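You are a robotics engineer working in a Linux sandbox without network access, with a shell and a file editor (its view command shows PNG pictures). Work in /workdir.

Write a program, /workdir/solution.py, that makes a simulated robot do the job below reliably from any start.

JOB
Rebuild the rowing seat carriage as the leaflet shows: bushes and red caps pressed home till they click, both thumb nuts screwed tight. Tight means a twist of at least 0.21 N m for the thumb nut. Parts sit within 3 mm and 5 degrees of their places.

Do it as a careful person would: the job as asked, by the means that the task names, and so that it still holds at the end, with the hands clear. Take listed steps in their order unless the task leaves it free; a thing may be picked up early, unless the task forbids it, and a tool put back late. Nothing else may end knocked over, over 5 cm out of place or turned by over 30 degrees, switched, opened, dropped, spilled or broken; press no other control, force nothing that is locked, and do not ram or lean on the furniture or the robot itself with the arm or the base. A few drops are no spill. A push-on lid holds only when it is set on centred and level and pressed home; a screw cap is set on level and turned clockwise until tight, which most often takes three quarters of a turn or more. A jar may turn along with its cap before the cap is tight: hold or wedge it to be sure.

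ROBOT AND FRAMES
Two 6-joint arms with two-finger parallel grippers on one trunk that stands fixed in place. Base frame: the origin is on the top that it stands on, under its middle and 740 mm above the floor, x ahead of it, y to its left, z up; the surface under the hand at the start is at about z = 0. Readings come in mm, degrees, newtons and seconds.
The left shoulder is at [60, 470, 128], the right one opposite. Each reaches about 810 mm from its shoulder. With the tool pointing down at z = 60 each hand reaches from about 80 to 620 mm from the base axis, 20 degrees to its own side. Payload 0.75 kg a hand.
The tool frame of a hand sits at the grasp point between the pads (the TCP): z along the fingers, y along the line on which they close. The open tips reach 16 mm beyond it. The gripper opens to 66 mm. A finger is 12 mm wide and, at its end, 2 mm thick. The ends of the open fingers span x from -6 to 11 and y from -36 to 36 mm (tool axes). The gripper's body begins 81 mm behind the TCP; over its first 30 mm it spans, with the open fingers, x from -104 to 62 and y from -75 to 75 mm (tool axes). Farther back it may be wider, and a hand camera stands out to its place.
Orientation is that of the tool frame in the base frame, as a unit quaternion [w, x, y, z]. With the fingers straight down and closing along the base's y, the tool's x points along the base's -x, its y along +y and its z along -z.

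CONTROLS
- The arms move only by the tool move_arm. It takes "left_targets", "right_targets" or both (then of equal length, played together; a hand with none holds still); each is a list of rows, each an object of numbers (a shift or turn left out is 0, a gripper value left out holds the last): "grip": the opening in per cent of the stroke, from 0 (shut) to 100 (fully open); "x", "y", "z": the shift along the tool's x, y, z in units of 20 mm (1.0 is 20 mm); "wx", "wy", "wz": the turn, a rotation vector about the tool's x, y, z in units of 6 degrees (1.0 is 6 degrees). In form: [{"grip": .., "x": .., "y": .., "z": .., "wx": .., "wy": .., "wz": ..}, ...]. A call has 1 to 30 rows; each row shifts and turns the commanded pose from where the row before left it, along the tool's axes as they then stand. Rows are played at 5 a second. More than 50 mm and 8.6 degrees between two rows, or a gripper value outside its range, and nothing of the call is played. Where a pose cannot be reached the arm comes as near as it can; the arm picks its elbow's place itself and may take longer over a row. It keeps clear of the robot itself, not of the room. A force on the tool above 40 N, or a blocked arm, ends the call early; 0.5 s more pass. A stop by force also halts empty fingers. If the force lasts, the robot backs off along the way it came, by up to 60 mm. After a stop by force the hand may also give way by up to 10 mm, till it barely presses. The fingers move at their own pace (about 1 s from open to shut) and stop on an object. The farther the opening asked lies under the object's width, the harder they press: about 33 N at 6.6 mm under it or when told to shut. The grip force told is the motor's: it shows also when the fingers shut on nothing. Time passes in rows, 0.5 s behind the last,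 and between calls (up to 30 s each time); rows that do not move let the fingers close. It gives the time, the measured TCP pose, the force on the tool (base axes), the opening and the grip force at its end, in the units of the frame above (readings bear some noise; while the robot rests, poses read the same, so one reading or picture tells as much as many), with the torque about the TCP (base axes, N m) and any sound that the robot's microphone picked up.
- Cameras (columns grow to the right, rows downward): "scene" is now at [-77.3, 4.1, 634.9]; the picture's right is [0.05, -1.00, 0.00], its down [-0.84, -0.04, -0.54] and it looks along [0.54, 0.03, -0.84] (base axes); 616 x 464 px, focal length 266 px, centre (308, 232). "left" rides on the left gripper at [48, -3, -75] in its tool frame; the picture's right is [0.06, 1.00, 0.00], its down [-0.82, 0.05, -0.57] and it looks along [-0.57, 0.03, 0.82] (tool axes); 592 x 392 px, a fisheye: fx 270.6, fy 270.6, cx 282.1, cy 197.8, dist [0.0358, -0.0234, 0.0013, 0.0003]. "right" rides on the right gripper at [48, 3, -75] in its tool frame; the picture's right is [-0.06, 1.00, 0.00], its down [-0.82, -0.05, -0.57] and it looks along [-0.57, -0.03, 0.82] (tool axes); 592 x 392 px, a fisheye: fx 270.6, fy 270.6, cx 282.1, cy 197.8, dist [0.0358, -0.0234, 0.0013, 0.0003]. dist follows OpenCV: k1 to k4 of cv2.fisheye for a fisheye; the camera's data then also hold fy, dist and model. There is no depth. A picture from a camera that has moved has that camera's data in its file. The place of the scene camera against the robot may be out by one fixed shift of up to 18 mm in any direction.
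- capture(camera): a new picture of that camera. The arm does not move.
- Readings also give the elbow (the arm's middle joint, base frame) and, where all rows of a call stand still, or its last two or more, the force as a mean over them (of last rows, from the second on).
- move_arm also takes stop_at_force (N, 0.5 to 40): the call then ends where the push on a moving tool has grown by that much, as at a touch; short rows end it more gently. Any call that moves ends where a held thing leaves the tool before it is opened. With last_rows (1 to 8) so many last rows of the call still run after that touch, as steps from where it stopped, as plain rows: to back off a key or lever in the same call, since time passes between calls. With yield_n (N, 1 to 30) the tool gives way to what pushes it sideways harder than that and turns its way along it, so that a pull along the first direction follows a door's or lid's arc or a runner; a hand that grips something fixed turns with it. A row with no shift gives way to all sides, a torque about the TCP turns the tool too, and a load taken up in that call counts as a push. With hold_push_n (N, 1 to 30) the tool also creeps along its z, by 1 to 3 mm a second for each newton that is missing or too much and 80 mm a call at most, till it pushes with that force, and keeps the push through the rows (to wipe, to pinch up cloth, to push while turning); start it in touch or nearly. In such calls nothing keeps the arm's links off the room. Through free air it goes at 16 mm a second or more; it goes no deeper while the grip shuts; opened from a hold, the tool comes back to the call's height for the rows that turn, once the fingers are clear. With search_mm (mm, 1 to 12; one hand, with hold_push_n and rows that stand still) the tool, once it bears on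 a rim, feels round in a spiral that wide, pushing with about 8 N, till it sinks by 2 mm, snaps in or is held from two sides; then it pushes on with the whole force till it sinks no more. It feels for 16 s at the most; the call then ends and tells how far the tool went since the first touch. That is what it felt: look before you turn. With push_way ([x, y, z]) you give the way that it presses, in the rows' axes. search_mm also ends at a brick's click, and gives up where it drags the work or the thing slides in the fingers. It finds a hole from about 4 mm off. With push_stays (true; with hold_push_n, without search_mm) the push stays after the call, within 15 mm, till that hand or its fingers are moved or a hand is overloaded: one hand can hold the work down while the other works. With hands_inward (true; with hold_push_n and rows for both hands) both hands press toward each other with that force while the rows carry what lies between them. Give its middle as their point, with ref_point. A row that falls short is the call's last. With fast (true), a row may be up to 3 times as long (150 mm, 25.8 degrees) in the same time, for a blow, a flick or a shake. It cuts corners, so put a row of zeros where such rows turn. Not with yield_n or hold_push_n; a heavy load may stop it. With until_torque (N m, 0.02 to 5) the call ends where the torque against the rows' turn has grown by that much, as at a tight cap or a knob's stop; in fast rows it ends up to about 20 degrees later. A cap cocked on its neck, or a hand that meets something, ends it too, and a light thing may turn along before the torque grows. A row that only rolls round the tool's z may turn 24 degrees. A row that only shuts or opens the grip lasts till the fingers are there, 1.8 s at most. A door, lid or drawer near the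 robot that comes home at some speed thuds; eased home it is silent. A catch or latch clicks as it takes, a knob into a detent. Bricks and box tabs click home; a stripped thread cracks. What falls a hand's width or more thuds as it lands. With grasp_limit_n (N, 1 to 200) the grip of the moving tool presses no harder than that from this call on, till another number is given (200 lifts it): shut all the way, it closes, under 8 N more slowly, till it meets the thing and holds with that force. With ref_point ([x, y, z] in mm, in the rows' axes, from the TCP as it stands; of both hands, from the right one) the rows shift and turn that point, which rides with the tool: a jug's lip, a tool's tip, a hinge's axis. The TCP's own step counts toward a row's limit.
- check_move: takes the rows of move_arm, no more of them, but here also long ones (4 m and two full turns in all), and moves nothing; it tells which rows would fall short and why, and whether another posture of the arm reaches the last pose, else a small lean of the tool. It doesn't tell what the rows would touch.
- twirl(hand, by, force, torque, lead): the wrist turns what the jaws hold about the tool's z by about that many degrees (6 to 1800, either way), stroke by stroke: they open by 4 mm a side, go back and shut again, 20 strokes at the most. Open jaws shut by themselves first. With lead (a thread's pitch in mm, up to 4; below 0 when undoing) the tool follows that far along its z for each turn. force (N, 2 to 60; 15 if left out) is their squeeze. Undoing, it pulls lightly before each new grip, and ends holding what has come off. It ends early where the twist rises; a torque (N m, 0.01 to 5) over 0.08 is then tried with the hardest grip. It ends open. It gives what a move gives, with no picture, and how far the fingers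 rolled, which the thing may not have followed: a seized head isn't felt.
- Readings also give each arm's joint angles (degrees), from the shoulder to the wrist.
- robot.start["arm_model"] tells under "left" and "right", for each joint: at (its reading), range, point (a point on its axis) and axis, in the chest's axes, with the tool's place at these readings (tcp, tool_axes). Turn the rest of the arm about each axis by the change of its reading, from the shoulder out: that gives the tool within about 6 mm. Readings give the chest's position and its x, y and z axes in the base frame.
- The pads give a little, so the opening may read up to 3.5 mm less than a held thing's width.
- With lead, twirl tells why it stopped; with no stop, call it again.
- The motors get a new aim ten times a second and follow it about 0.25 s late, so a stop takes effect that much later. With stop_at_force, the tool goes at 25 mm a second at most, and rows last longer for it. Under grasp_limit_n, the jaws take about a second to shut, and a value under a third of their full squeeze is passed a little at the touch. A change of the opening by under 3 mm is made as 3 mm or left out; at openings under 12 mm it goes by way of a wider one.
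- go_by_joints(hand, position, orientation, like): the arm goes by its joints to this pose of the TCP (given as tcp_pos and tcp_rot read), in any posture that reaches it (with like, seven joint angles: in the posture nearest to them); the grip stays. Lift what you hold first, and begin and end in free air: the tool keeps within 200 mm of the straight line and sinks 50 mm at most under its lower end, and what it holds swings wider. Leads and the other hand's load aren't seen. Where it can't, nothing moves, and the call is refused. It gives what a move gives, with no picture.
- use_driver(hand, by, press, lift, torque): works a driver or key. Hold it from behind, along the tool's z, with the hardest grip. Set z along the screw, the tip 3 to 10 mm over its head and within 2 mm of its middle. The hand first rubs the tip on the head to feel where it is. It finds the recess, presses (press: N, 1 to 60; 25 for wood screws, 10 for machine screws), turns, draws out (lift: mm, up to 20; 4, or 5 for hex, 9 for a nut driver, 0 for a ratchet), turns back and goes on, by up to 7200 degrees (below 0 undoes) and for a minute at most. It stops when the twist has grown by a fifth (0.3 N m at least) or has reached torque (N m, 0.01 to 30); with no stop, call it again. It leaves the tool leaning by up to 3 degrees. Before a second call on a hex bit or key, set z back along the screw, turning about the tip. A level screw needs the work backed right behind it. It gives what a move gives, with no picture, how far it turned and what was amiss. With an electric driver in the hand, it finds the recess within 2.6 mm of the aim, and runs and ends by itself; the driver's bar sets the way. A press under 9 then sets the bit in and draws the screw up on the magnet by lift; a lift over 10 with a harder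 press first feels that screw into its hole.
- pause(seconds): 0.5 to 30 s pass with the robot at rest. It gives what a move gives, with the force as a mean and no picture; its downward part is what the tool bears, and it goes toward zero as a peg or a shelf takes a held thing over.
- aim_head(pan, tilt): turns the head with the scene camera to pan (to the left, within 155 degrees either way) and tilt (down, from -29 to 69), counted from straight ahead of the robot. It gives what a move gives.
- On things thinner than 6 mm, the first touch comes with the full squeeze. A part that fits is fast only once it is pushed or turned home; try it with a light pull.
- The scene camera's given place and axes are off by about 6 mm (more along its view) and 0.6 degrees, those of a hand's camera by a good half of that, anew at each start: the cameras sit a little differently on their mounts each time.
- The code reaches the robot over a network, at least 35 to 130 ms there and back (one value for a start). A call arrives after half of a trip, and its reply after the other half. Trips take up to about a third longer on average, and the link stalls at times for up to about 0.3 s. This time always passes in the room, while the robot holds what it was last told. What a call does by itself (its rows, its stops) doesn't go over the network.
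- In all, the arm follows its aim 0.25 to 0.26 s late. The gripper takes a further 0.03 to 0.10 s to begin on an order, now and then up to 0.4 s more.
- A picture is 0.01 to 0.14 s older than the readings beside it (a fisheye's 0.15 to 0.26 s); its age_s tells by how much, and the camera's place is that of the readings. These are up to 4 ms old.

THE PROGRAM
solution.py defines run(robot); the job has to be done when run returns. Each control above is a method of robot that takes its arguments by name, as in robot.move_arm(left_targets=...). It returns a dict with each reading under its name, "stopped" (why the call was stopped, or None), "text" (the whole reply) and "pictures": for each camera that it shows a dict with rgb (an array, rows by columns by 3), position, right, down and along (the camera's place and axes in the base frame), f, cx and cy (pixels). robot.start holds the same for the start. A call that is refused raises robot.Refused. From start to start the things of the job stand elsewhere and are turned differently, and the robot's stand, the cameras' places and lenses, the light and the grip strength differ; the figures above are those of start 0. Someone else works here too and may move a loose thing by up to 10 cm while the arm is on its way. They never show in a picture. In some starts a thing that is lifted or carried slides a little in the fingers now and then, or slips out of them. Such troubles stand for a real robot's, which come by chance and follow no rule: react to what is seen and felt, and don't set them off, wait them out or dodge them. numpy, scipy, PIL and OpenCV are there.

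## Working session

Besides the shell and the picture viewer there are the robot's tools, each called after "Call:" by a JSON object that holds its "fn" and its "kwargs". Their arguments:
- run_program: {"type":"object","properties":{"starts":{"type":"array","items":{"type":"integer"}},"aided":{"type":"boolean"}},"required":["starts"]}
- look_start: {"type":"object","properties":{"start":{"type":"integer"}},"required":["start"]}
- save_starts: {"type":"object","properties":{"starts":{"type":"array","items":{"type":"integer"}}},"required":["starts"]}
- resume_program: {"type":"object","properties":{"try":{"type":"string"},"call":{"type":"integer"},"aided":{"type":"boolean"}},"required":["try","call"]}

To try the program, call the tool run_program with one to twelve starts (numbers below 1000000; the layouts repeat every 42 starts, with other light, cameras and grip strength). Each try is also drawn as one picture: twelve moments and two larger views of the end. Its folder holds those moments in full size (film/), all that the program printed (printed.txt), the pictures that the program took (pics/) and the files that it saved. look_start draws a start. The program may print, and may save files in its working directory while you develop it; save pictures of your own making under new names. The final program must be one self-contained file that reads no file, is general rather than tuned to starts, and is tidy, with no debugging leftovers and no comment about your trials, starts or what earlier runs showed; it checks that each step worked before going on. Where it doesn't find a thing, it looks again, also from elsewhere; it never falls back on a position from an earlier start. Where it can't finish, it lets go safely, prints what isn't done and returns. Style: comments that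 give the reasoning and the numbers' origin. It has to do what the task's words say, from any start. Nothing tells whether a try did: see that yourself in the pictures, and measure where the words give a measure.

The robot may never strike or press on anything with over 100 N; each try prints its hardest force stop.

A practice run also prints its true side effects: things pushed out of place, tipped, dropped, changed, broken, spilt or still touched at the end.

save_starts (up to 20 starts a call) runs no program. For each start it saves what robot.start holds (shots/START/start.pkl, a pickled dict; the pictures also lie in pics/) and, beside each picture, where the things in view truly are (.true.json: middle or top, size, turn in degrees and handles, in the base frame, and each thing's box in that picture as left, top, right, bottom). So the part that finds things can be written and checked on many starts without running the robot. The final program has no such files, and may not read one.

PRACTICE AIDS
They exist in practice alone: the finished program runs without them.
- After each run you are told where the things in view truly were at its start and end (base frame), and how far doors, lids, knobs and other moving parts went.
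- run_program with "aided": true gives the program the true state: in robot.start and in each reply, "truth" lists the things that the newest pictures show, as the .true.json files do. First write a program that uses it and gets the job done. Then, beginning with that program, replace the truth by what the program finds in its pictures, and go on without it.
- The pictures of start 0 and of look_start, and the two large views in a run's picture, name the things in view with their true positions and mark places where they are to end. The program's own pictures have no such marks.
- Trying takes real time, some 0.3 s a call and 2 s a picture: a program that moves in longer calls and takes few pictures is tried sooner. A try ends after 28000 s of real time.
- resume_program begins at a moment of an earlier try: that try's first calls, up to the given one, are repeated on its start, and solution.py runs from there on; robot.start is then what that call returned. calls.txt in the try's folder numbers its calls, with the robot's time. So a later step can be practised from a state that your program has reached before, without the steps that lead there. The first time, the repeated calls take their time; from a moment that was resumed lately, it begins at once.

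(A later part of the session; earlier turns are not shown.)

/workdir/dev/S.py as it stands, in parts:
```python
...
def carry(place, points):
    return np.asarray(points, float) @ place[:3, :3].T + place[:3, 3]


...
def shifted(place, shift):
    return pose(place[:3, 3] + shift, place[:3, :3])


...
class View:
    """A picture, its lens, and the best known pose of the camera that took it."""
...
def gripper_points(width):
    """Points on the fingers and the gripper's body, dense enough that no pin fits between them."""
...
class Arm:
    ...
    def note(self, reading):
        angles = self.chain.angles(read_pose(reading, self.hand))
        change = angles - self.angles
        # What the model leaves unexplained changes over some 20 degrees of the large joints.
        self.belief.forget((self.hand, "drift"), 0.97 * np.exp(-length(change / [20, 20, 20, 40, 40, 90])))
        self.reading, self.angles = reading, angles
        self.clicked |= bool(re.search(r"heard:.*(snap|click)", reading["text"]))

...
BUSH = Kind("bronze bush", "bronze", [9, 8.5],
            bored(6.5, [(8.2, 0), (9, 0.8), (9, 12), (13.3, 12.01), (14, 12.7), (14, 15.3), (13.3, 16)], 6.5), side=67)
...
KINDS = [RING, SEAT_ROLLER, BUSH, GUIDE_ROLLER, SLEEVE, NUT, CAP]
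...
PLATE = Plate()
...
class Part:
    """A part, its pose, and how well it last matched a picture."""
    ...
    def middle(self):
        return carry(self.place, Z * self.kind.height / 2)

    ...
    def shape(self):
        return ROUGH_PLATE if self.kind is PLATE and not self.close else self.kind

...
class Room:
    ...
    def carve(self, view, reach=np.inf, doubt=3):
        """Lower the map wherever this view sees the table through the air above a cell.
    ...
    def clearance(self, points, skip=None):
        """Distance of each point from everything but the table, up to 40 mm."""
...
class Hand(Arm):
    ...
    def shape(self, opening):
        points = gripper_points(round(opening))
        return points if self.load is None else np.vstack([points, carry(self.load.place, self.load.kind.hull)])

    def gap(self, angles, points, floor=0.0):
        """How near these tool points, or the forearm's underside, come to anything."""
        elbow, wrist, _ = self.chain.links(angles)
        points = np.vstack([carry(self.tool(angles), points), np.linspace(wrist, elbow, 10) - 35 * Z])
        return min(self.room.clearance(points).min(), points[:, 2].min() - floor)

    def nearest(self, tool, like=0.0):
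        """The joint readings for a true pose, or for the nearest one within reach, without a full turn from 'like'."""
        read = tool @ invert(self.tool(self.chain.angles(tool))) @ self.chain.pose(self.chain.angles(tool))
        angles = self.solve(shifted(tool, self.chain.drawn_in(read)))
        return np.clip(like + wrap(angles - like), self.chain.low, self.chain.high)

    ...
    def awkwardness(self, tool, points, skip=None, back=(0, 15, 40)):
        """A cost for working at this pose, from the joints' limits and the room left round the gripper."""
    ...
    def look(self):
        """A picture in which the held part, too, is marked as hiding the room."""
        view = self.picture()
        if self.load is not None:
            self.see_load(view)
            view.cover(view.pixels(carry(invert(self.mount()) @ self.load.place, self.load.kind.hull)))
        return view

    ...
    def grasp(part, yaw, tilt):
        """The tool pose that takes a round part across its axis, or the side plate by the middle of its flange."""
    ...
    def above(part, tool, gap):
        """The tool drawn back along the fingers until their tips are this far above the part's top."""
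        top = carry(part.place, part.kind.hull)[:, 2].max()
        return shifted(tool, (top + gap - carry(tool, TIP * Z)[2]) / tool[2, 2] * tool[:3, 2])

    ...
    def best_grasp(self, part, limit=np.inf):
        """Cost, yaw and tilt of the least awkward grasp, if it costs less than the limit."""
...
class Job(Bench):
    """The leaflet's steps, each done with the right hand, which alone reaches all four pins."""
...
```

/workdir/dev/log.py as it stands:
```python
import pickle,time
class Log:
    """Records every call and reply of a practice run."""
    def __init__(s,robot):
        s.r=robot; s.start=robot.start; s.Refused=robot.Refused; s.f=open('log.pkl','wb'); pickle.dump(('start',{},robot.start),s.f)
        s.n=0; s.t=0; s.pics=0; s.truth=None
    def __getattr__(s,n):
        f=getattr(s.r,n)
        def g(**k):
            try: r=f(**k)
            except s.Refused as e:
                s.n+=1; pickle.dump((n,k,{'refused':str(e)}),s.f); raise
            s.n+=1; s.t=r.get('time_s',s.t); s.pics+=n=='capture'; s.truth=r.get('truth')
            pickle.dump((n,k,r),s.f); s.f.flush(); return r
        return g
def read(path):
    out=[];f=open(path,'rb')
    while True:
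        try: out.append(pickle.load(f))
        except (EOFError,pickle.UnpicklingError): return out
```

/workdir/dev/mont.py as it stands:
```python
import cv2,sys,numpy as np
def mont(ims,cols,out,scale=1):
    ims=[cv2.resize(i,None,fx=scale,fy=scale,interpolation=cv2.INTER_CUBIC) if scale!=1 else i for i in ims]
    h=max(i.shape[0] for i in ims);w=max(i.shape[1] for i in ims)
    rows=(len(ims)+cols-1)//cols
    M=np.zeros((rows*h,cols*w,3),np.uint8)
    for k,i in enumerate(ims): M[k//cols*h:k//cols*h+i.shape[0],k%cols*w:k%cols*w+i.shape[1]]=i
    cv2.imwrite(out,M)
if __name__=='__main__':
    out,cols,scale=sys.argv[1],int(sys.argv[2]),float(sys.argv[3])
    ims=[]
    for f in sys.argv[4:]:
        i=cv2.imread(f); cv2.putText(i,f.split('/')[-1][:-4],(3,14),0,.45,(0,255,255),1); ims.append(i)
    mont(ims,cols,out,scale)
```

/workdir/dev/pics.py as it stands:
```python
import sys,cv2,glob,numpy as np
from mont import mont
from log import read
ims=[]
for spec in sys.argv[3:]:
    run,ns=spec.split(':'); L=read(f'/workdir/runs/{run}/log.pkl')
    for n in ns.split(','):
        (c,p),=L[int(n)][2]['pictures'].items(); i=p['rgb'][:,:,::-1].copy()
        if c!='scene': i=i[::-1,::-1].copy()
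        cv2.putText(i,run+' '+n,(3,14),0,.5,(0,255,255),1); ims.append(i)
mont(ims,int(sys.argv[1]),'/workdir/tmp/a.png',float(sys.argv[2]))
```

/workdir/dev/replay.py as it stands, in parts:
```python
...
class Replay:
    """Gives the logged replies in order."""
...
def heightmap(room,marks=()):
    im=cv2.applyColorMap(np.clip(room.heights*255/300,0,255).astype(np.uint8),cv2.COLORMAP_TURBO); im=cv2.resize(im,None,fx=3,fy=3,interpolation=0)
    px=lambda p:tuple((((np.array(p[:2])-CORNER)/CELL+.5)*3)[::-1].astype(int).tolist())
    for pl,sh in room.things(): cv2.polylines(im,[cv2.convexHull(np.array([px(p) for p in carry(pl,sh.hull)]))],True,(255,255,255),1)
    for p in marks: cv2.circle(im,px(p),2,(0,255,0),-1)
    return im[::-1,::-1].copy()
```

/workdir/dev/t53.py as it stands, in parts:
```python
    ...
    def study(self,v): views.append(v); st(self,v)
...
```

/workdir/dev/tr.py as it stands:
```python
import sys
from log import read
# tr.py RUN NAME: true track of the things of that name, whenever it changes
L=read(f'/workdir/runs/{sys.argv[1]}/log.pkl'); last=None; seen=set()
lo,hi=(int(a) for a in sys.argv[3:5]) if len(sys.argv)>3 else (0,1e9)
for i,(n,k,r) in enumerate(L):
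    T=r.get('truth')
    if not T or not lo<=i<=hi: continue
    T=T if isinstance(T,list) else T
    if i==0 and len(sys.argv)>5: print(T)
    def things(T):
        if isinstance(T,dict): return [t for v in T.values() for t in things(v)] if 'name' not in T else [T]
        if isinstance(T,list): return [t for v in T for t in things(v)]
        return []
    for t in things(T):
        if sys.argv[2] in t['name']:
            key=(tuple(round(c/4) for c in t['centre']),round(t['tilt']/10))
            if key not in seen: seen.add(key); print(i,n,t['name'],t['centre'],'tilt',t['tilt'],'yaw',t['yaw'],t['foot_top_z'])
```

```bash
cd /workdir/dev; cat > restore.py <<'E'
from replay import *
import pickle,S
S.say=lambda *a:None; S.keep=lambda *a,**k:None
def states(run):
    f=open(f'/workdir/runs/{run}/states.pkl','rb'); out={}
    while True:
        try: d,n,s=pickle.load(f); out[d]=(n,s)
        except EOFError: return out
def restore(run,step):
    n,s=states(run)[step]; R=Replay(run); R.n=n; job=Job(R); b=job.belief; r=job.room
    b.mean,b.cov=s['mean'].copy(),s['cov'].copy(); K={k.name:k for k in KINDS+[PLATE]}
    r.fitted=[Part(K[k],p,sc,c) for k,p,sc,c in s['fitted']]
    # the first scene picture gives the table's edges
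    i=next(i for i,x in enumerate(R.L) if x[0]=='capture' and x[1]['camera']=='scene')
    v=View(R.L[i][2]['pictures']['scene']); fitted=r.fitted; r.fitted=[]; job.study(v); r.fitted=fitted
    r.loose=[Part(K[k],p,sc,c) for k,p,sc,c in s['loose']]; r.upset={K[k] for k in s['upset']}
    r.heights=s['heights'].astype(float); r.carve(v,0)
    for h,d in zip(job.hands,s['hands']):
        for k,x in d.items(): setattr(h,k,x)
    return job,R
E
cat > t79.py <<'E'
from restore import *
job,R=restore('024_start38',5); h=job.left; room=job.room
part=min((p for p in room.loose if p.kind is BUSH),key=lambda p:abs(p.middle[1]-170))
print(room.wall,part.middle,h.best_grasp(part),job.right.best_grasp(part))
for yaw,tilt in((90.57,-24),(0,0),(0,24),(-30,24),(-60,24),(-90,24),(-30,0),(-60,0),(-90,0)):
  tool=h.above(part,h.grasp(part,yaw,tilt),85-16); print(yaw,tilt,'awk',h.awkwardness(h.grasp(part,yaw,tilt),gripper_points(40),part))
  for op in(66,40):
    print('  ',op,[round(h.gap(h.nearest(shifted(tool,-d*tool[:3,2])),h.shape(op))) for d in range(-45,250,15)])
cv2.imwrite('/workdir/tmp/a.png',heightmap(room))
E
python3 t79.py
```

```text
684.0 [592.75 169.5    8.  ] (np.float64(4.770207965355237), np.float64(90.57463558076279), -24) (inf, None, None)
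90.57 -24 awk 0.5701875235411946
   66 [-11, -16, -19, -19, -15, -15, -15, -15, -15, -15, -9, -20, -20, -16, 6, 13, 29, 28, 40, 40]
   40 [-11, -16, -19, -19, -15, -15, -15, -15, -15, -15, -9, -20, -20, -16, 6, 13, 29, 28, 40, 40]
0 0 awk inf
   66 [-16, -15, -11, -5, -4, 8, 11, 13, 16, 19, 15, 13, 24, 37, 40, 40, 40, 40, 40, 40]
   40 [-16, -15, -11, -5, -4, 8, 11, 13, 16, 19, 15, 13, 24, 37, 40, 40, 40, 40, 40, 40]
0 24 awk 28.89772027698482
   66 [-11, -5, -5, -5, -4, 4, 9, 21, 35, 40, 40, 40, 40, 40, 40, 40, 40, 40, 40, 40]
   40 [-5, -5, -4, 4, 9, 13, 20, 33, 40, 40, 40, 40, 40, 40, 40, 40, 40, 40, 40, 40]
-30 24 awk 29.770634815809974
   66 [-8, -4, -4, 4, 15, 22, 37, 40, 40, 40, 40, 40, 40, 40, 40, 40, 40, 40, 40, 40]
   40 [-8, -4, -4, 4, 15, 22, 37, 40, 40, 40, 40, 40, 40, 40, 40, 40, 40, 40, 40, 40]
-60 24 awk 41.18666735635186
   66 [-9, -11, -8, 2, 11, 9, 17, 23, 30, 36, 40, 40, 40, 40, 40, 40, 40, 40, 40, 40]
   40 [-9, -11, -8, 2, 11, 9, 17, 23, 30, 36, 40, 40, 40, 40, 40, 40, 40, 40, 40, 40]
-90 24 awk 22.403223664945802
   66 [-9, -11, -16, -19, -19, -19, -19, -19, -20, -15, -11, -16, -20, -19, 6, 13, 27, 28, 40, 40]
   40 [-9, -11, -16, -19, -19, -19, -19, -19, -20, -15, -11, -16, -20, -19, 6, 13, 27, 28, 40, 40]
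-30 0 awk inf
   66 [-20, -20, -20, -19, -19, -15, -11, -11, 1, 17, 15, 13, 24, 37, 40, 40, 40, 40, 40, 40]
   40 [-20, -20, -20, -19, -19, -15, -11, -11, 1, 17, 15, 13, 24, 37, 40, 40, 40, 40, 40, 40]
-60 0 awk inf
   66 [-20, -20, -20, -20, -20, -19, -8, 4, 4, 15, 15, 13, 24, 39, 40, 40, 40, 40, 40, 40]
   40 [-20, -20, -20, -20, -20, -19, -8, 4, 4, 15, 15, 13, 24, 39, 40, 40, 40, 40, 40, 40]
-90 0 awk inf
   66 [-20, -20, -20, -20, -11, -4, 11, 15, 16, 20, 15, 13, 24, 39, 40, 40, 40, 40, 40, 40]
   40 [-20, -20, -20, -20, -11, -4, 11, 15, 16, 20, 15, 13, 24, 39, 40, 40, 40, 40, 40, 40]
```

View /workdir/tmp/a.png

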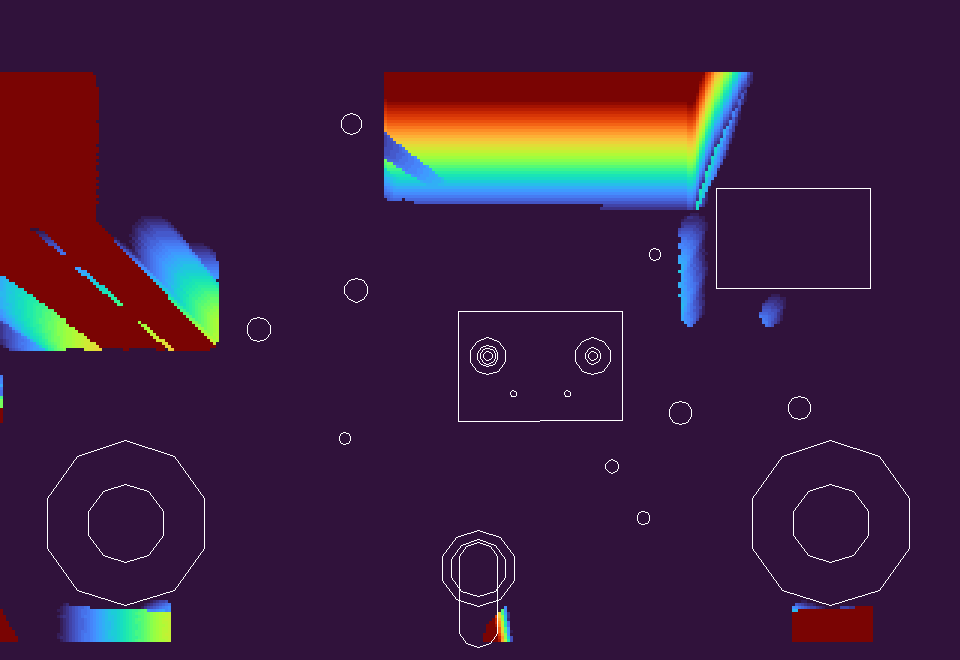

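```bash
cd /workdir/dev; cat > t79.py <<'E'
from restore import *
import time
job,R=restore('024_start38',5); h=job.left; room=job.room
part=min((p for p in room.loose if p.kind is BUSH),key=lambda p:abs(p.middle[1]-170))
def show():
    tool=h.above(part,h.grasp(part,90.57,-24),85-16)
    A=[h.nearest(shifted(tool,-d*tool[:3,2])) for d in range(-45,250,15)]
    print([round(h.gap(a,h.shape(66))) for a in A]); print([round(room.clearance(carry(h.tool(a),h.shape(66))).min()) for a in A])
show(); a=heightmap(room)
h.note(R.L[207][2]); R.n=207; v=h.look(); t=time.time(); room.carve(v,520); print(time.time()-t); show()
cv2.imwrite('/workdir/tmp/a.png',heightmap(room))
E
python3 t79.py
```

```text
[-11, -16, -19, -19, -15, -15, -15, -15, -15, -15, -9, -20, -20, -16, 6, 13, 29, 28, 40, 40]
[17, 17, 17, 17, 17, 17, 17, 17, 17, 18, 23, 29, 34, 40, 40, 40, 40, 40, 40, 40]
0.09580779075622559
[-11, -16, -19, -19, -15, -15, -15, -15, -15, -15, -9, -20, -20, -16, 6, 13, 29, 28, 40, 40]
[17, 17, 17, 17, 17, 17, 17, 17, 17, 18, 23, 29, 34, 40, 40, 40, 40, 40, 40, 40]
```

View /workdir/tmp/a.png

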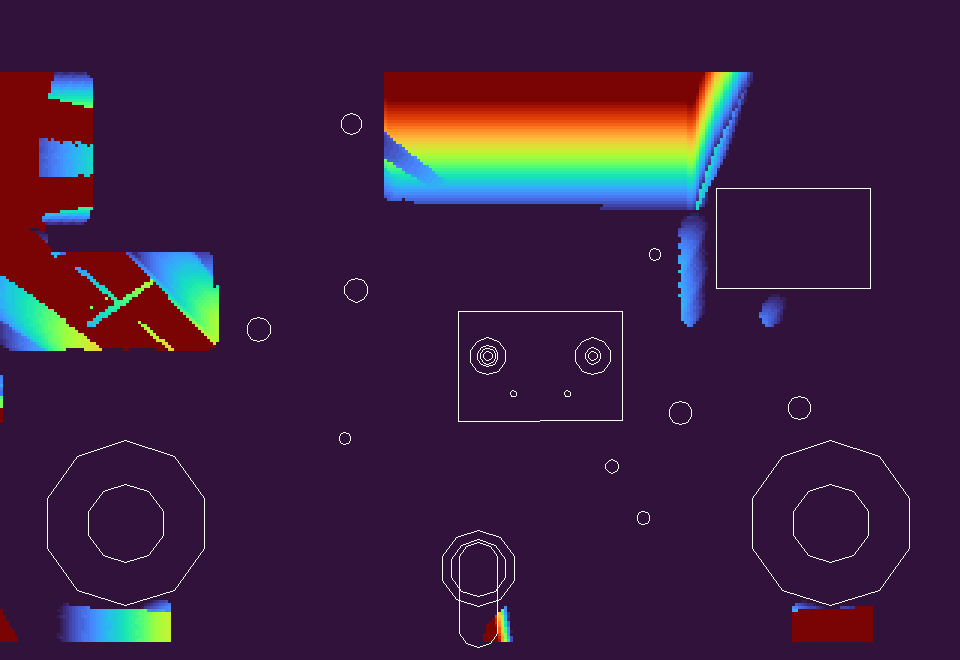

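```bash
cd /workdir; python3 - <<'E'
import json,glob,collections,numpy as np
D=collections.defaultdict(list)
fs=sorted(glob.glob('shots/*/pics/*scene*.true.json'))
print(len(fs)); j=json.load(open(fs[0])); print(type(j)); 
T=j if isinstance(j,list) else j.get('things',j)
print(json.dumps(T[:3] if isinstance(T,list) else T)[:1200])
for f in fs:
    j=json.load(open(f)); T=j if isinstance(j,list) else j.get('things',j)
    for t in T:
        p=t.get('middle') or t.get('top'); D[t['name']].append([*p,*t['size'][:3]] if len(t['size'])>=3 else [*p,*t['size'],0])
np.set_printoptions(precision=0,suppress=True,linewidth=200)
for k,v in D.items():
    v=np.array(v); print(k,len(v),v.min(0),v.max(0))
E
```

```text
44
<class 'dict'>
[{"name": "side plate", "centre": [385.0, -385.0, 26.0], "size": [190.0, 118.0, 22.0], "yaw": -174.0, "tilt": 13, "foot_top_z": [0.0, 53.0], "box": [424, 189, 488, 249]}, {"name": "spacer ring", "centre": [251.0, 77.0, 4.0], "size": [22.0, 22.0, 8.0], "yaw": 8.0, "tilt": 0, "foot_top_z": [0.0, 8.0], "box": [280, 249, 289, 258]}, {"name": "seat roller", "centre": [418.0, 88.0, 25.0], "size": [46.0, 46.0, 50.0], "yaw": 82.0, "tilt": 0, "foot_top_z": [0.0, 50.0], "box": [277, 187, 295, 211]}]Traceback (most recent call last):
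  File "<stdin>", line 10, in <module>
TypeError: Value after * must be an iterable, not NoneType
```

```bash
cd /workdir; python3 - <<'E'
import json,glob,collections,numpy as np
D=collections.defaultdict(list)
fs=sorted(glob.glob('shots/*/pics/*.true.json'))
for f in fs:
    j=json.load(open(f)); T=j['things']
    for t in T:
        if 'centre' in t and 'size' in t: D[t['name']].append([*t['centre'],*t['size'][:3],*t.get('foot_top_z',[0,0])])
        else: D['?'+t['name']].append([0])
np.set_printoptions(precision=0,suppress=True,linewidth=200)
for k,v in D.items():
    v=np.array(v); print(k,len(v),v.min(0),v.max(0))
E
```

```text
side plate 132 [ 243. -518.   11.  190.  118.   22.   -1.   22.] [ 516. -281.   26.  190.  118.   22.   14.   53.]
spacer ring 261 [ 38. -96.   4.  22.  22.   8.   0.   8.] [585. 349.   4.  22.  22.   8.   0.   8.]
seat roller 264 [  -8. -300.   25.   46.   46.   50.    0.   50.] [581. 356.  25.  46.  46.  50.   0.  50.]
guide roller 264 [  20. -165.   11.   31.   31.   22.    0.   22.] [618. 393.  11.  31.  31.  22.   0.  22.]
spacer sleeve 264 [  12. -230.   20.   16.   16.   40.    0.   40.] [528. 361.  20.  16.  16.  40.   0.  40.]
bronze bush 264 [  82. -326.    8.   28.   28.   16.    0.   16.] [620. 353.   8.  28.  28.  16.   0.  16.]
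thumb nut 264 [  35. -532.   13.   30.   30.   25.    0.   25.] [636.  82.  13.  30.  30.  25.   0.  25.]
push cap 264 [  28. -491.    8.   18.   18.   16.    0.   16.] [559. -32.   8.  18.  18.  16.   0.  16.]
carriage frame 120 [ 217. -130.   55.  190.  118.   98.    6.  105.] [317. -80.  55. 190. 118.  98.   6. 105.]
blue plate 12 [355. 280.  53.  82.  82.  10.  12.  95.] [405. 380.  53.  82.  82.  10.  12.  95.]
yellow plate 3 [405. 472.  59.  93.  93.  11.  12. 105.] [405. 472.  59.  93.  93.  11.  12. 105.]
```

```bash
cd /workdir; grep -n "TROUBLE\|STEP" runs/024_start36/notes.txt | cut -c1-200; awk -F'[[ ]' '$2>=425 && $2<=470' runs/024_start36/notes.txt | cut -c1-260; cd dev; python3 tr.py 024_start36 "thumb nut" 425 700 | cut -c1-200 | head -30
```

```text
10:[18 p7 t41] STEP 0 spacer ring
40:[54 p16 t100] STEP 1 spacer ring
73:[94 p26 t170] STEP 2 seat roller
86:[109 p30 t196] STEP 3 seat roller
103:[127 p35 t223] STEP 4 bronze bush
129:[159 p41 t272] STEP 5 bronze bush
164:[205 p51 t351] STEP 6 guide roller
193:[242 p59 t413] STEP 7 guide roller
225:[281 p68 t477] STEP 8 spacer sleeve
243:[300 p72 t507] STEP 9 spacer sleeve
262:[320 p77 t537] STEP 10 side plate
288:[348 p85 t577] STEP 11 thumb nut
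341:[422 p91 t694] STEP 12 thumb nut
350:[433 p94 t711] TROUBLE stopped in row 5 (right hand): the held thing left the tool; the commanded pose is now the measured one
425:[547 p146 t967] TROUBLE no thumb nut is found within reach
551:[716 p215 t1366] TROUBLE no thumb nut is found within reach
624:[807 p234 t1544] STEP 13 push cap
630:[814 p236 t1555] TROUBLE the arm is in its own way
650:[839 p243 t1590] STEP 14 push cap
[425 p92 t700]    sees thumb nut [ 131.2 -210.5   12.5] 0 0.79;
[425 p92 t700] candidate thumb nut -7.94 right [ 131.2 -210.5   12.5] [0. 0. 1.] 0.79 74.71 0
[427 p93 t702]    near 0.88 [-0.4  0.9 -0.6  0.   0.  15.3]
[428 p93 t704]    settle [1.1 0.1 0.5] [-0.3 -0.7  0.3]
[429 p93 t706]    reach [-0.8  0.3 -0. ] [ 1.4 -0.6  0.3] [0.1, 0.5, 0.7] 
[430 p93 t707]    grip 28.50 33.40 [-0.4, 0.4, 4.9]
[432 p94 t709]    load thumb nut 1.00 [-1.2 -0.  28.1] [  1.6  -0.1 -57.3] 28.50
[433 p94 t711] TROUBLE stopped in row 5 (right hand): the held thing left the tool; the commanded pose is now the measured one
[436 p95 t715] loose push cap [ 175. -398.] 0 0.98; thumb nut [ 174. -151.] 66 0.75;
[438 p96 t720]    sees thumb nut [ 175.2 -155.2   12.5] 180 0.60; thumb nut [ 685.5 -460.    13.7] 66 0.49; thumb nut [385.5 -68.   13.7] 66 0.45; thumb nut [435.2 352.   13.7] 66 0.43; thumb nut [311.2 -59.2 108.2] 66 0.40; thumb nut [404.  316.   13.7] 66 0.
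[438 p96 t720] candidate thumb nut 15.47 right [ 175.2 -155.2   12.5] [ 0.  0. -1.] 0.60 159.94 -40
[440 p97 t725]    sees thumb nut [ 180.  -152.8   13.7] 66 0.49; thumb nut [ 685.5 -460.    13.7] 66 0.49; thumb nut [385.5 -68.   13.7] 66 0.45; thumb nut [435.2 352.   13.7] 66 0.43; thumb nut [311.2 -59.2 108.2] 66 0.40; thumb nut [404.  316.   13.7] 66 0.3
[440 p97 t725] candidate thumb nut 36.02 right [ 180.  -152.8   13.7] [ 0.2 -0.9  0.4] 0.49 105.00 -24
[442 p98 t729]    other 0.34 0.29 [-0.3  0.7  0.7]
[442 p98 t729]    other 0.34 0.53 [0.2 0.7 0.7]
[442 p98 t729]    near 0.53 [ -4.4 -26.4  -4.6  16.1 -23.4 158.2]
[442 p98 t729] candidate thumb nut 37.98 right [311.2 -59.2 108.2] [0.9 0.  0.4] 0.40 0.00 -24
[444 p99 t735]    sees thumb nut [ 174.5 -158.9   12.2] 49 0.49; thumb nut [ 685.5 -460.    13.7] 66 0.49; thumb nut [435.2 352.   13.7] 66 0.43; thumb nut [311.2 -59.2 108.2] 66 0.40; thumb nut [404.  316.   13.7] 66 0.30; thumb nut [319.2 411.2  13.7] 66 0.2
[444 p99 t735] candidate thumb nut 62.83 right [311.2 -59.2 108.2] [0.9 0.  0.4] 0.40 0.00 -24
[445 p100 t735]    sees thumb nut [ 174.5 -158.9   12.2] 49 0.49; thumb nut [ 685.5 -460.    13.7] 66 0.49; thumb nut [435.2 352.   13.7] 66 0.43; thumb nut [311.2 -59.2 108.2] 66 0.40; thumb nut [404.  316.   13.7] 66 0.30; thumb nut [319.2 411.2  13.7] 66 0.
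[445 p100 t735] candidate thumb nut 63.18 right [ 174.5 -158.9   12.2] [0.2 0.7 0.7] 0.49 78.38 0
[447 p101 t740]    sees thumb nut [ 176.  -155.2   12.5] 180 0.80; thumb nut [ 685.5 -460.    13.7] 66 0.49; thumb nut [435.2 352.   13.7] 66 0.43; thumb nut [311.2 -59.2 108.2] 66 0.40; thumb nut [404.  316.   13.7] 66 0.30; thumb nut [319.2 411.2  13.7] 66 0
[447 p101 t740] candidate thumb nut 32.47 right [ 176.  -155.2   12.5] [ 0.  0. -1.] 0.80 159.82 -40
[449 p102 t744]    other 0.29 0.40 [-0.  0.  1.]
[449 p102 t744]    other 0.40 0.49 [-0.5  0.8  0.2]
[449 p102 t744]    near 0.40 [ -0.9   0.1 -31.3 179.9   6.5   0. ]
[449 p102 t744] candidate thumb nut 65.40 right [ 176.  -155.2   12.5] [ 0.  0. -1.] 0.80 159.82 -40
[451 p103 t748]    sees thumb nut [ 176.  -159.2   13.7] 66 0.49; thumb nut [ 685.5 -460.    13.7] 66 0.49; thumb nut [435.2 352.   13.7] 66 0.43; thumb nut [311.2 -59.2 108.2] 66 0.40; thumb nut [404.  316.   13.7] 66 0.30; thumb nut [319.2 411.2  13.7] 66 0.
[451 p103 t748] candidate thumb nut 69.27 right [ 176.  -159.2   13.7] [0.6 0.6 0.4] 0.49 45.00 48
[453 p104 t755]    other 0.45 0.39 [-0.8 -0.6  0.3]
[453 p104 t755]    other 0.45 0.46 [ 0.6 -0.7  0.3]
[453 p104 t755]    near 0.45 [-1.8 -4.  -5.1 -6.1 -8.6 12.3]
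[453 p104 t755] candidate thumb nut 75.34 left [435.2 352.   13.7] [0.  0.9 0.4] 0.43 90.00 -40
[456 p105 t767]    sees thumb nut [ 176.  -159.2   13.7] 66 0.49; thumb nut [ 685.5 -460.    13.7] 66 0.49; thumb nut [435.2 352.   13.7] 66 0.43; thumb nut [311.2 -59.2 108.2] 66 0.40; thumb nut [404.  316.   13.7] 66 0.30; thumb nut [319.2 411.2  13.7] 66 0.
[456 p105 t767] candidate thumb nut 78.50 left [319.2 411.2  13.7] [-0.5  0.8  0.4] 0.23 120.00 -40
[457 p106 t767]    sees thumb nut [ 176.  -159.2   13.7] 66 0.49; thumb nut [ 685.5 -460.    13.7] 66 0.49; thumb nut [435.2 352.   13.7] 66 0.43; thumb nut [311.2 -59.2 108.2] 66 0.40; thumb nut [404.  316.   13.7] 66 0.30; thumb nut [319.2 411.2  13.7] 66 0.
[457 p106 t767] candidate thumb nut 78.53 left [404.  316.   13.7] [ 0.6 -0.6  0.4] 0.30 -45.00 -40
[459 p107 t774]    sees thumb nut [ 176.  -159.2   13.7] 66 0.49; thumb nut [ 685.5 -460.    13.7] 66 0.49; thumb nut [435.2 352.   13.7] 66 0.43; thumb nut [311.2 -59.2 108.2] 66 0.40; thumb nut [404.  316.   13.7] 66 0.30; thumb nut [319.2 411.2  13.7] 66 0.
[461 p108 t778] loose push cap [ 175. -398.] 0 0.98; thumb nut [ 170. -154.] 66 0.79;
[461 p108 t778] candidate thumb nut 42.05 right [385.5 -68.   13.7] [0.9 0.  0.4] 0.44 0.00 -12
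[463 p109 t784]    sees thumb nut [ 170.5 -154.5   13.7] 66 0.79; thumb nut [ 685.5 -460.    13.7] 66 0.49; thumb nut [435.2 352.   13.7] 66 0.43; thumb nut [311.2 -59.2 108.2] 66 0.39; thumb nut [404.  316.   13.7] 66 0.31; thumb nut [319.2 411.2  13.7] 66 0.
[465 p110 t789] loose push cap [ 175. -398.] 0 0.98; thumb nut [ 174. -151.] 66 0.75;
[465 p110 t789] candidate thumb nut 37.77 right [311.2 -90.2 108.2] [0.9 0.  0.4] 0.40 0.00 -24
[467 p111 t794]    sees thumb nut [ 173.8 -151.2   13.7] 66 0.75; thumb nut [ 685.5 -460.    13.7] 66 0.49; thumb nut [435.2 352.   13.7] 66 0.44; thumb nut [311.2 -90.2 108.2] 66 0.40; thumb nut [311.2 -59.2 108.2] 66 0.39; thumb nut [404.  316.   13.7] 66 0.
[467 p111 t794] candidate thumb nut 62.69 right [311.2 -90.2 108.2] [0.9 0.  0.4] 0.40 0.00 -24
[468 p112 t794]    sees thumb nut [ 173.8 -151.2   13.7] 66 0.75; thumb nut [ 685.5 -460.    13.7] 66 0.49; thumb nut [435.2 352.   13.7] 66 0.44; thumb nut [311.2 -90.2 108.2] 66 0.40; thumb nut [311.2 -59.2 108.2] 66 0.39; thumb nut [404.  316.   13.7] 66 0.
[468 p112 t794] candidate thumb nut 78.27 left [372.8 316.8  13.7] [ 0.8 -0.5  0.4] 0.26 -30.00 -40
425 capture thumb nut [280.0, -60.0, 107.0] tilt 0 yaw 30.0 [95.0, 120.0]
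425 capture thumb nut [128.0, -205.0, 13.0] tilt 0 yaw 106.0 [0.0, 25.0]
430 move_arm thumb nut [129.0, -206.0, 13.0] tilt 0 yaw 106.0 [0.0, 25.0]
431 move_arm thumb nut [129.0, -207.0, 38.0] tilt 1 yaw 106.0 [25.0, 51.0]
433 move_arm thumb nut [171.0, -151.0, 13.0] tilt 180 yaw -175.0 [0.0, 25.0]
572 move_arm thumb nut [172.0, -150.0, 37.0] tilt 179 yaw -175.0 [24.0, 50.0]
574 move_arm thumb nut [76.0, -139.0, 39.0] tilt 91 yaw 115.0 [23.0, 55.0]
576 move_arm thumb nut [76.0, -138.0, 14.0] tilt 176 yaw 62.0 [0.0, 28.0]
577 move_arm thumb nut [77.0, -138.0, 13.0] tilt 180 yaw 61.0 [0.0, 25.0]
594 move_arm thumb nut [80.0, -139.0, 13.0] tilt 180 yaw 60.0 [0.0, 25.0]
595 move_arm thumb nut [80.0, -140.0, 37.0] tilt 179 yaw 60.0 [24.0, 50.0]
597 move_arm thumb nut [76.0, -138.0, 39.0] tilt 92 yaw 57.0 [23.0, 54.0]
599 move_arm thumb nut [76.0, -138.0, 16.0] tilt 92 yaw 81.0 [0.0, 31.0]
600 move_arm thumb nut [79.0, -141.0, 15.0] tilt 90 yaw -30.0 [-3.0, 33.0]
```

```bash
cd /workdir/dev; python3 pics.py 3 0.7 024_start36:438,440,442,447,449,453; python3 tr.py 024_start36 "thumb nut" 600 810 | cut -c1-200 | head -40; awk -F'[[ ]' '$2>=560 && $2<=615' ../runs/024_start36/notes.txt | cut -c1-160
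```

```text
600 move_arm thumb nut [280.0, -60.0, 107.0] tilt 0 yaw 30.0 [95.0, 120.0]
600 move_arm thumb nut [79.0, -141.0, 15.0] tilt 90 yaw -30.0 [-3.0, 33.0]
742 move_arm thumb nut [80.0, -142.0, 15.0] tilt 90 yaw -34.0 [-3.0, 33.0]
743 move_arm thumb nut [80.0, -143.0, 40.0] tilt 89 yaw -38.0 [21.0, 58.0]
745 move_arm thumb nut [77.0, -139.0, 36.0] tilt 12 yaw -166.0 [20.0, 51.0]
747 move_arm thumb nut [75.0, -136.0, 14.0] tilt 12 yaw -165.0 [-1.0, 30.0]
748 move_arm thumb nut [71.0, -137.0, 13.0] tilt 0 yaw -166.0 [0.0, 25.0]
760 move_arm thumb nut [70.0, -138.0, 37.0] tilt 1 yaw -166.0 [24.0, 50.0]
762 move_arm thumb nut [280.0, -202.0, 135.0] tilt 1 yaw 180.0 [122.0, 147.0]
764 move_arm thumb nut [279.0, -201.0, 120.0] tilt 1 yaw 179.0 [107.0, 133.0]
765 move_arm thumb nut [281.0, -203.0, 119.0] tilt 1 yaw 179.0 [106.0, 132.0]
769 move_arm thumb nut [280.0, -200.0, 113.0] tilt 0 yaw 180.0 [101.0, 126.0]
790 move_arm thumb nut [280.0, -200.0, 109.0] tilt 0 yaw 126.0 [97.0, 122.0]
[561 p152 t1007]    sees push cap [ 396.  -202.5    8. ] 0 0.95; thumb nut [333.  -90.5  41.7] 66 0.45; thumb nut [ 225.  -176.8  108.2] 66 0.44; thumb nut [ 17
[561 p152 t1007] candidate thumb nut 30.79 right [ 225.  -176.8  108.2] [0.6 0.6 0.4] 0.44 45.00 -40
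[563 p153 t1013]    sees thumb nut [333.  -90.5  41.7] 66 0.45; thumb nut [ 225.  -176.8  108.2] 66 0.44; thumb nut [ 174.5 -160.    13.7] 66 0.52; thumb nut [2
[563 p153 t1013] candidate thumb nut 54.31 right [ 174.5 -160.    13.7] [0.5 0.8 0.4] 0.52 60.00 48
[565 p154 t1018]    sees thumb nut [ 176.  -154.5   12.5] 180 0.52; thumb nut [333.  -90.5  41.7] 66 0.45; thumb nut [ 225.  -176.8  108.2] 66 0.44; thumb nut [
[565 p154 t1018] candidate thumb nut 32.53 right [ 176.  -154.5   12.5] [ 0.  0. -1.] 0.52 159.86 -40
[567 p155 t1023]    other 0.56 0.39 [-0.  0.  1.]
[567 p155 t1023]    other 0.56 0.56 [-0. -0. -1.]
[567 p155 t1023]    near 0.56 [ 0.3 -0.3  2.  -0.1  0.1  2.9]
[568 p155 t1027]    settle [ 1.6 -0.  -0.5] [-0.2  1.1  0.2]
[569 p155 t1028]    settle [0.2 0.7 0.5] [ 0.2  1.1 -0. ]
[570 p155 t1030]    reach [-0.2 -0.2  0.2] [ 1.4  1.5 -0.2] [-0.5, 1.3, 1.4] 
[571 p155 t1032]    grip 28.60 32.80 [-0.6, 0.9, 4.0]
[573 p156 t1033]    load thumb nut 0.45 [13.3  0.4 -7. ] [-37.   -1.3  43.7] 28.60
[573 p156 t1033] hand over 5.36 (array([  80., -140.,    0.]), 60)
[575 p157 t1040]    wrong end in the fingers 0.48
[575 p157 t1040]    load thumb nut 0.89 [-12.7   0.   23.5] [ 37.1  -0.3 -43.7] 28.60
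[576 p157 t1046]    reach [-0.9 -0.5 -0.1] [-1.2  1.6 -0.1] [-0.6, -3.0, 2.7] 
[578 p157 t1048] candidate thumb nut 0.08 right [  80.5 -139.7   12.5] [0. 0. 1.] 1.00 86.50 0
[580 p158 t1051]    sees thumb nut [  80.8 -140.8   12.5] 180 0.87; thumb nut [333.  -90.5  41.7] 66 0.45; thumb nut [ 225.  -176.8  108.2] 66 0.44; thumb nut [
[580 p158 t1051] candidate thumb nut 7.42 right [  80.8 -140.8   12.5] [ 0.  0. -1.] 0.87 161.45 -40
[582 p159 t1057]    other 0.28 0.43 [ 0. -0.  1.]
[582 p159 t1057]    other 0.43 0.61 [-0.6  0.5  0.6]
[582 p159 t1057]    near 0.61 [ 10.9  -8.3 -22.5 142.6 -43.   66.7]
[585 p160 t1067]    other 0.50 0.29 [ 0.7 -0.3  0.7]
[585 p160 t1067]    other 0.50 0.85 [ 0. -0.  1.]
[585 p160 t1067]    near 0.85 [ -11.1    8.9  -11.4   61.7  -13.6 -121.1]
[585 p160 t1067] candidate thumb nut 17.30 right [  80.5 -140.2    3.7] [ 0. -0.  1.] 0.87 41.50 0
[587 p161 t1074]    other 0.43 0.49 [-0.7 -0.   0.7]
[587 p161 t1074]    near 0.43 [ 0.4 -1.  -1.   0.   0.  -0.1]
[587 p161 t1074] candidate thumb nut 50.08 right [  80.5 -140.2    3.7] [ 0. -0.  1.] 0.87 41.50 0
[589 p162 t1078]    sees thumb nut [  81.5 -140.    12.5] 0 0.78; thumb nut [333.  -90.5  41.7] 66 0.45; thumb nut [ 225.  -176.8  108.2] 66 0.44; thumb nut [21
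[589 p162 t1078] candidate thumb nut 42.08 right [  81.5 -140.    12.5] [-0. -0.  1.] 0.78 86.32 0
[591 p163 t1080]    other 0.40 0.58 [-0. -0. -1.]
[591 p163 t1080]    near 0.58 [ -0.2  -1.1  27.3 178.5  23.3  -0.1]
[592 p163 t1085]    settle [0.1 0.8 1.6] [0.2 1.5 0.1]
[593 p163 t1088]    reach [-1.2  1.7  0.8] [ 1.8 -1.3  0.4] [1.0, 2.2, -1.4] 
[594 p163 t1089]    grip 28.30 33.40 [0.0, 2.0, 0.0]
[596 p164 t1091]    load thumb nut 0.45 [12.9 -0.2 -4.8] [-39.1   0.6  41.8] 28.30
[596 p164 t1091] hand over 5.07 (array([  80., -140.,    0.]), 60)
[598 p165 t1097]    load thumb nut 0.51 [12.9 -0.3 -4.3] [-39.5   0.6  41.5] 28.30
[599 p165 t1100]    reach [  0.5   1.2 -10.3] [0.9 0.5 0.4] [-0.3, 2.4, -0.6] stopp
[601 p165 t1102] candidate thumb nut 54.53 right [  79.6 -141.2   13.7] [0.5 0.8 0.4] 1.00 60.23 -40
[604 p166 t1108]    sees thumb nut [  83.2 -143.2   13.7] 66 0.60; thumb nut [333.  -90.5  41.7] 66 0.45; thumb nut [ 225.  -176.8  108.2] 66 0.44; thumb nut [2
[604 p166 t1108] candidate thumb nut 47.63 right [  83.2 -143.2   13.7] [ 0.6 -0.6  0.4] 0.60 135.00 24
[606 p167 t1113]    other 0.36 0.40 [-0.4  0.7  0.6]
[606 p167 t1113]    other 0.40 0.46 [0.8 0.6 0.4]
[606 p167 t1113]    near 0.40 [ 22.2 -17.4  -2.3   9.2 -16.3 164.2]
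[606 p167 t1113] candidate thumb nut 55.66 right [ 225.  -176.8  108.2] [0.6 0.6 0.4] 0.44 45.00 -40
[608 p168 t1120]    sees thumb nut [  83.2 -143.2   13.7] 66 0.60; thumb nut [333.  -90.5  41.7] 66 0.45; thumb nut [ 225.  -176.8  108.2] 66 0.44; thumb nut [2
[608 p168 t1120] candidate thumb nut 62.68 right [311.2 -59.2 108.2] [0.9 0.  0.4] 0.40 0.00 -24
[610 p169 t1123]    sees thumb nut [  83.2 -143.2   13.7] 66 0.60; thumb nut [333.  -90.5  41.7] 66 0.45; thumb nut [ 225.  -176.8  108.2] 66 0.44; thumb nut [2
[610 p169 t1123] candidate thumb nut 63.23 right [ 354.2 -158.5   13.7] [0.9 0.2 0.4] 0.39 195.00 24
[613 p170 t1131]    sees push cap [ 395.2 -202.5    8. ] 0 0.95; thumb nut [ 229.8 -168.8  108.2] 66 0.41; thumb nut [ 244.  -113.   108.2] 66 0.36; thumb nut [
[613 p170 t1131] candidate thumb nut 27.58 right [ 327.2 -211.2  108.2] [-0.5  0.8  0.4] 0.35 120.00 -24
[615 p171 t1135]    other 0.10 0.12 [ 0.4 -0.8  0.4]
[615 p171 t1135]    other 0.10 0.12 [ 0.4 -0.8  0.4]
[615 p171 t1135]    near 0.10 [-0.5 -0.4 -0.5 -2.1 -1.8  1.1]
[615 p171 t1135] candidate thumb nut 27.49 right [ 244.  -113.   108.2] [0.  0.9 0.4] 0.36 90.00 -24
```

View /workdir/tmp/a.png

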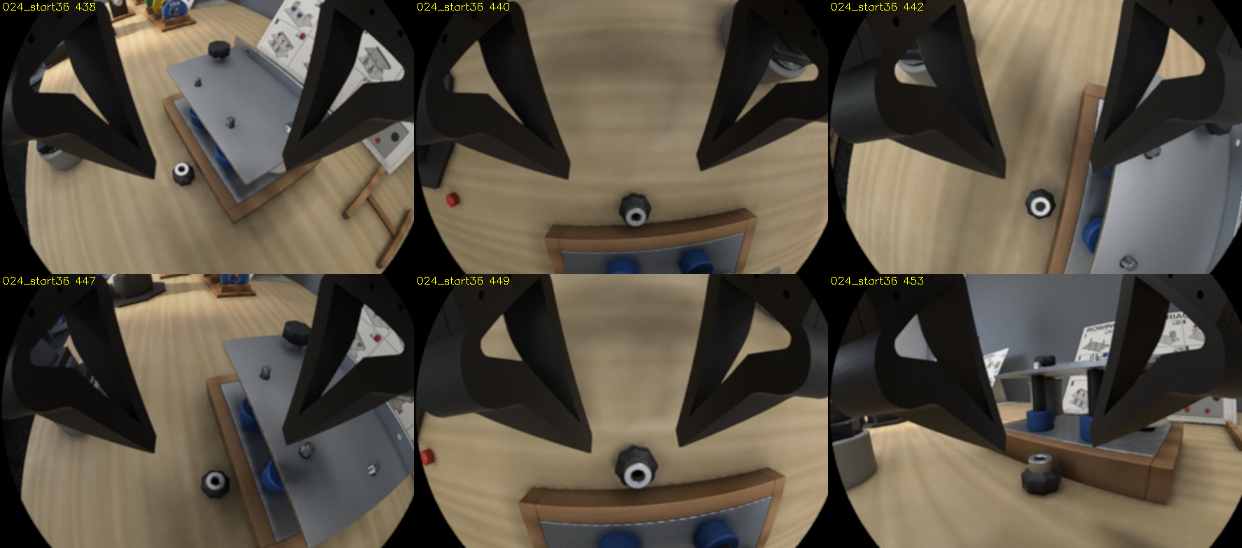

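```bash
cd /workdir; ls runs | sed 's/_start.*//' | uniq -c | tr '\n' ' '; df -h . | tail -1; ls runs/*/states.pkl | sed 's/_start.*//' | uniq -c | tr '\n' ' '; cat dev/tr.py; cat dev/x8.py; cat dev/log.py; ls dev
```

```text
      1 002       1 005       1 006       1 007       4 008       1 009       4 010       2 011       1 012       2 013       2 014       3 015      10 016       4 017       4 018       1 019      10 020       1 021       1 022      12 023      12 024 /dev/vda        252G   11G   71G  13% /
     10 runs/016       4 runs/017       4 runs/018       1 runs/019      10 runs/020       1 runs/021       1 runs/022      12 runs/023      12 runs/024 import sys
from log import read
# tr.py RUN NAME: true track of the things of that name, whenever it changes
L=read(f'/workdir/runs/{sys.argv[1]}/log.pkl'); last=None; seen=set()
lo,hi=(int(a) for a in sys.argv[3:5]) if len(sys.argv)>3 else (0,1e9)
for i,(n,k,r) in enumerate(L):
    T=r.get('truth')
    if not T or not lo<=i<=hi: continue
    T=T if isinstance(T,list) else T
    if i==0 and len(sys.argv)>5: print(T)
    def things(T):
        if isinstance(T,dict): return [t for v in T.values() for t in things(v)] if 'name' not in T else [T]
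        if isinstance(T,list): return [t for v in T for t in things(v)]
        return []
    for t in things(T):
        if sys.argv[2] in t['name']:
            key=(tuple(round(c/4) for c in t['centre']),round(t['tilt']/10))
            if key not in seen: seen.add(key); print(i,n,t['name'],t['centre'],'tilt',t['tilt'],'yaw',t['yaw'],t['foot_top_z'])
# forced drops: the fingers open a little in the middle of a carry
import random
_do,_play=Job.do,Arm.play
_plan={}
def _do2(job,step):
    r=_plan.setdefault('r',random.Random(int(abs(job.robot.start['left_tcp_pos'][0])*1000+job.robot.start['right_tcp_pos'][1]*10)))
    _plan['armed']=r.random()<DROP.get(step.kind.name,.5); _plan['skip']=r.choice([0,0,1])*(step.kind is PLATE)
    _do(job,step)
def _play2(h,rows,**o):
    if _plan.get('armed') and h.load is not None and not o and len(rows)>=(5 if h.load.kind is PLATE else 8):
        if _plan['skip']: _plan['skip']-=1; return _play(h,rows,**o)
        _plan['armed']=False; i=_plan['r'].randrange(1,min(len(rows),28)-1); rows=[dict(w) for w in rows[:i+2]]
        rows[i]['grip']=min((h.width+12)/.66,100)
        h.robot.move_arm(**{h.hand+'_targets':rows}); r=h.robot.move_arm(**{h.hand+'_targets':[{'grip':0}]})
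        r['stopped']='the held thing left the tool'; h.note(r); h.lose_command(); say('DROP',h.load.kind.name,h.carried.middle); return False
    return _play(h,rows,**o)
Job.do,Arm.play=_do2,_play2
DROP={'side plate':0,'spacer ring':.35,'guide roller':.35,'spacer sleeve':.4,'thumb nut':.7,'push cap':.7,'bronze bush':.6,'seat roller':.6}
import pickle,time
class Log:
    """Records every call and reply of a practice run."""
    def __init__(s,robot):
        s.r=robot; s.start=robot.start; s.Refused=robot.Refused; s.f=open('log.pkl','wb'); pickle.dump(('start',{},robot.start),s.f)
        s.n=0; s.t=0; s.pics=0; s.truth=None
    def __getattr__(s,n):
        f=getattr(s.r,n)
        def g(**k):
            try: r=f(**k)
            except s.Refused as e:
                s.n+=1; pickle.dump((n,k,{'refused':str(e)}),s.f); raise
            s.n+=1; s.t=r.get('time_s',s.t); s.pics+=n=='capture'; s.truth=r.get('truth')
            pickle.dump((n,k,r),s.f); s.f.flush(); return r
        return g
def read(path):
    out=[];f=open(path,'rb')
    while True:
        try: out.append(pickle.load(f))
        except (EOFError,pickle.UnpicklingError): return out
S.py
__pycache__
devhead.py
e1.py
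e2.py
e3.py
e4.py
e5.py
e6.py
ed.py
fits.py
head0.py
kin.py
log.py
mktruth.py
mont.py
pics.py
replay.py
restore.py
shape.py
stops.py
sumr.py
t1.py
t10.py
t11.py
t12.py
t13.py
t14.py
t15.py
t16.py
t17.py
t18.py
t19.py
t2.py
t20.py
t21.py
t22.py
t23.py
t24.py
t25.py
t26.py
t27.py
t28.py
t29.py
t3.py
t30.py
t31.py
t32.py
t33.py
t34.py
t35.py
t36.py
t37.py
t38.py
t39.py
t4.py
t40.py
t41.py
t42.py
t43.py
t44.py
t45.py
t46.py
t47.py
t48.py
t49.py
t5.py
t50.py
t51.py
t52.py
t53.py
t54.py
t55.py
t56.py
t57.py
t58.py
t59.py
t6.py
t60.py
t61.py
t62.py
t63.py
t64.py
t7.py
t70.py
t71.py
t72.py
t73.py
t74.py
t75.py
t76.py
t77.py
t78.py
t79.py
t8.py
t9.py
tr.py
truth.py
vis0.py
x1.py
x2.py
x3.py
x4.py
x5.py
x6.py
x7.py
x8.py
```

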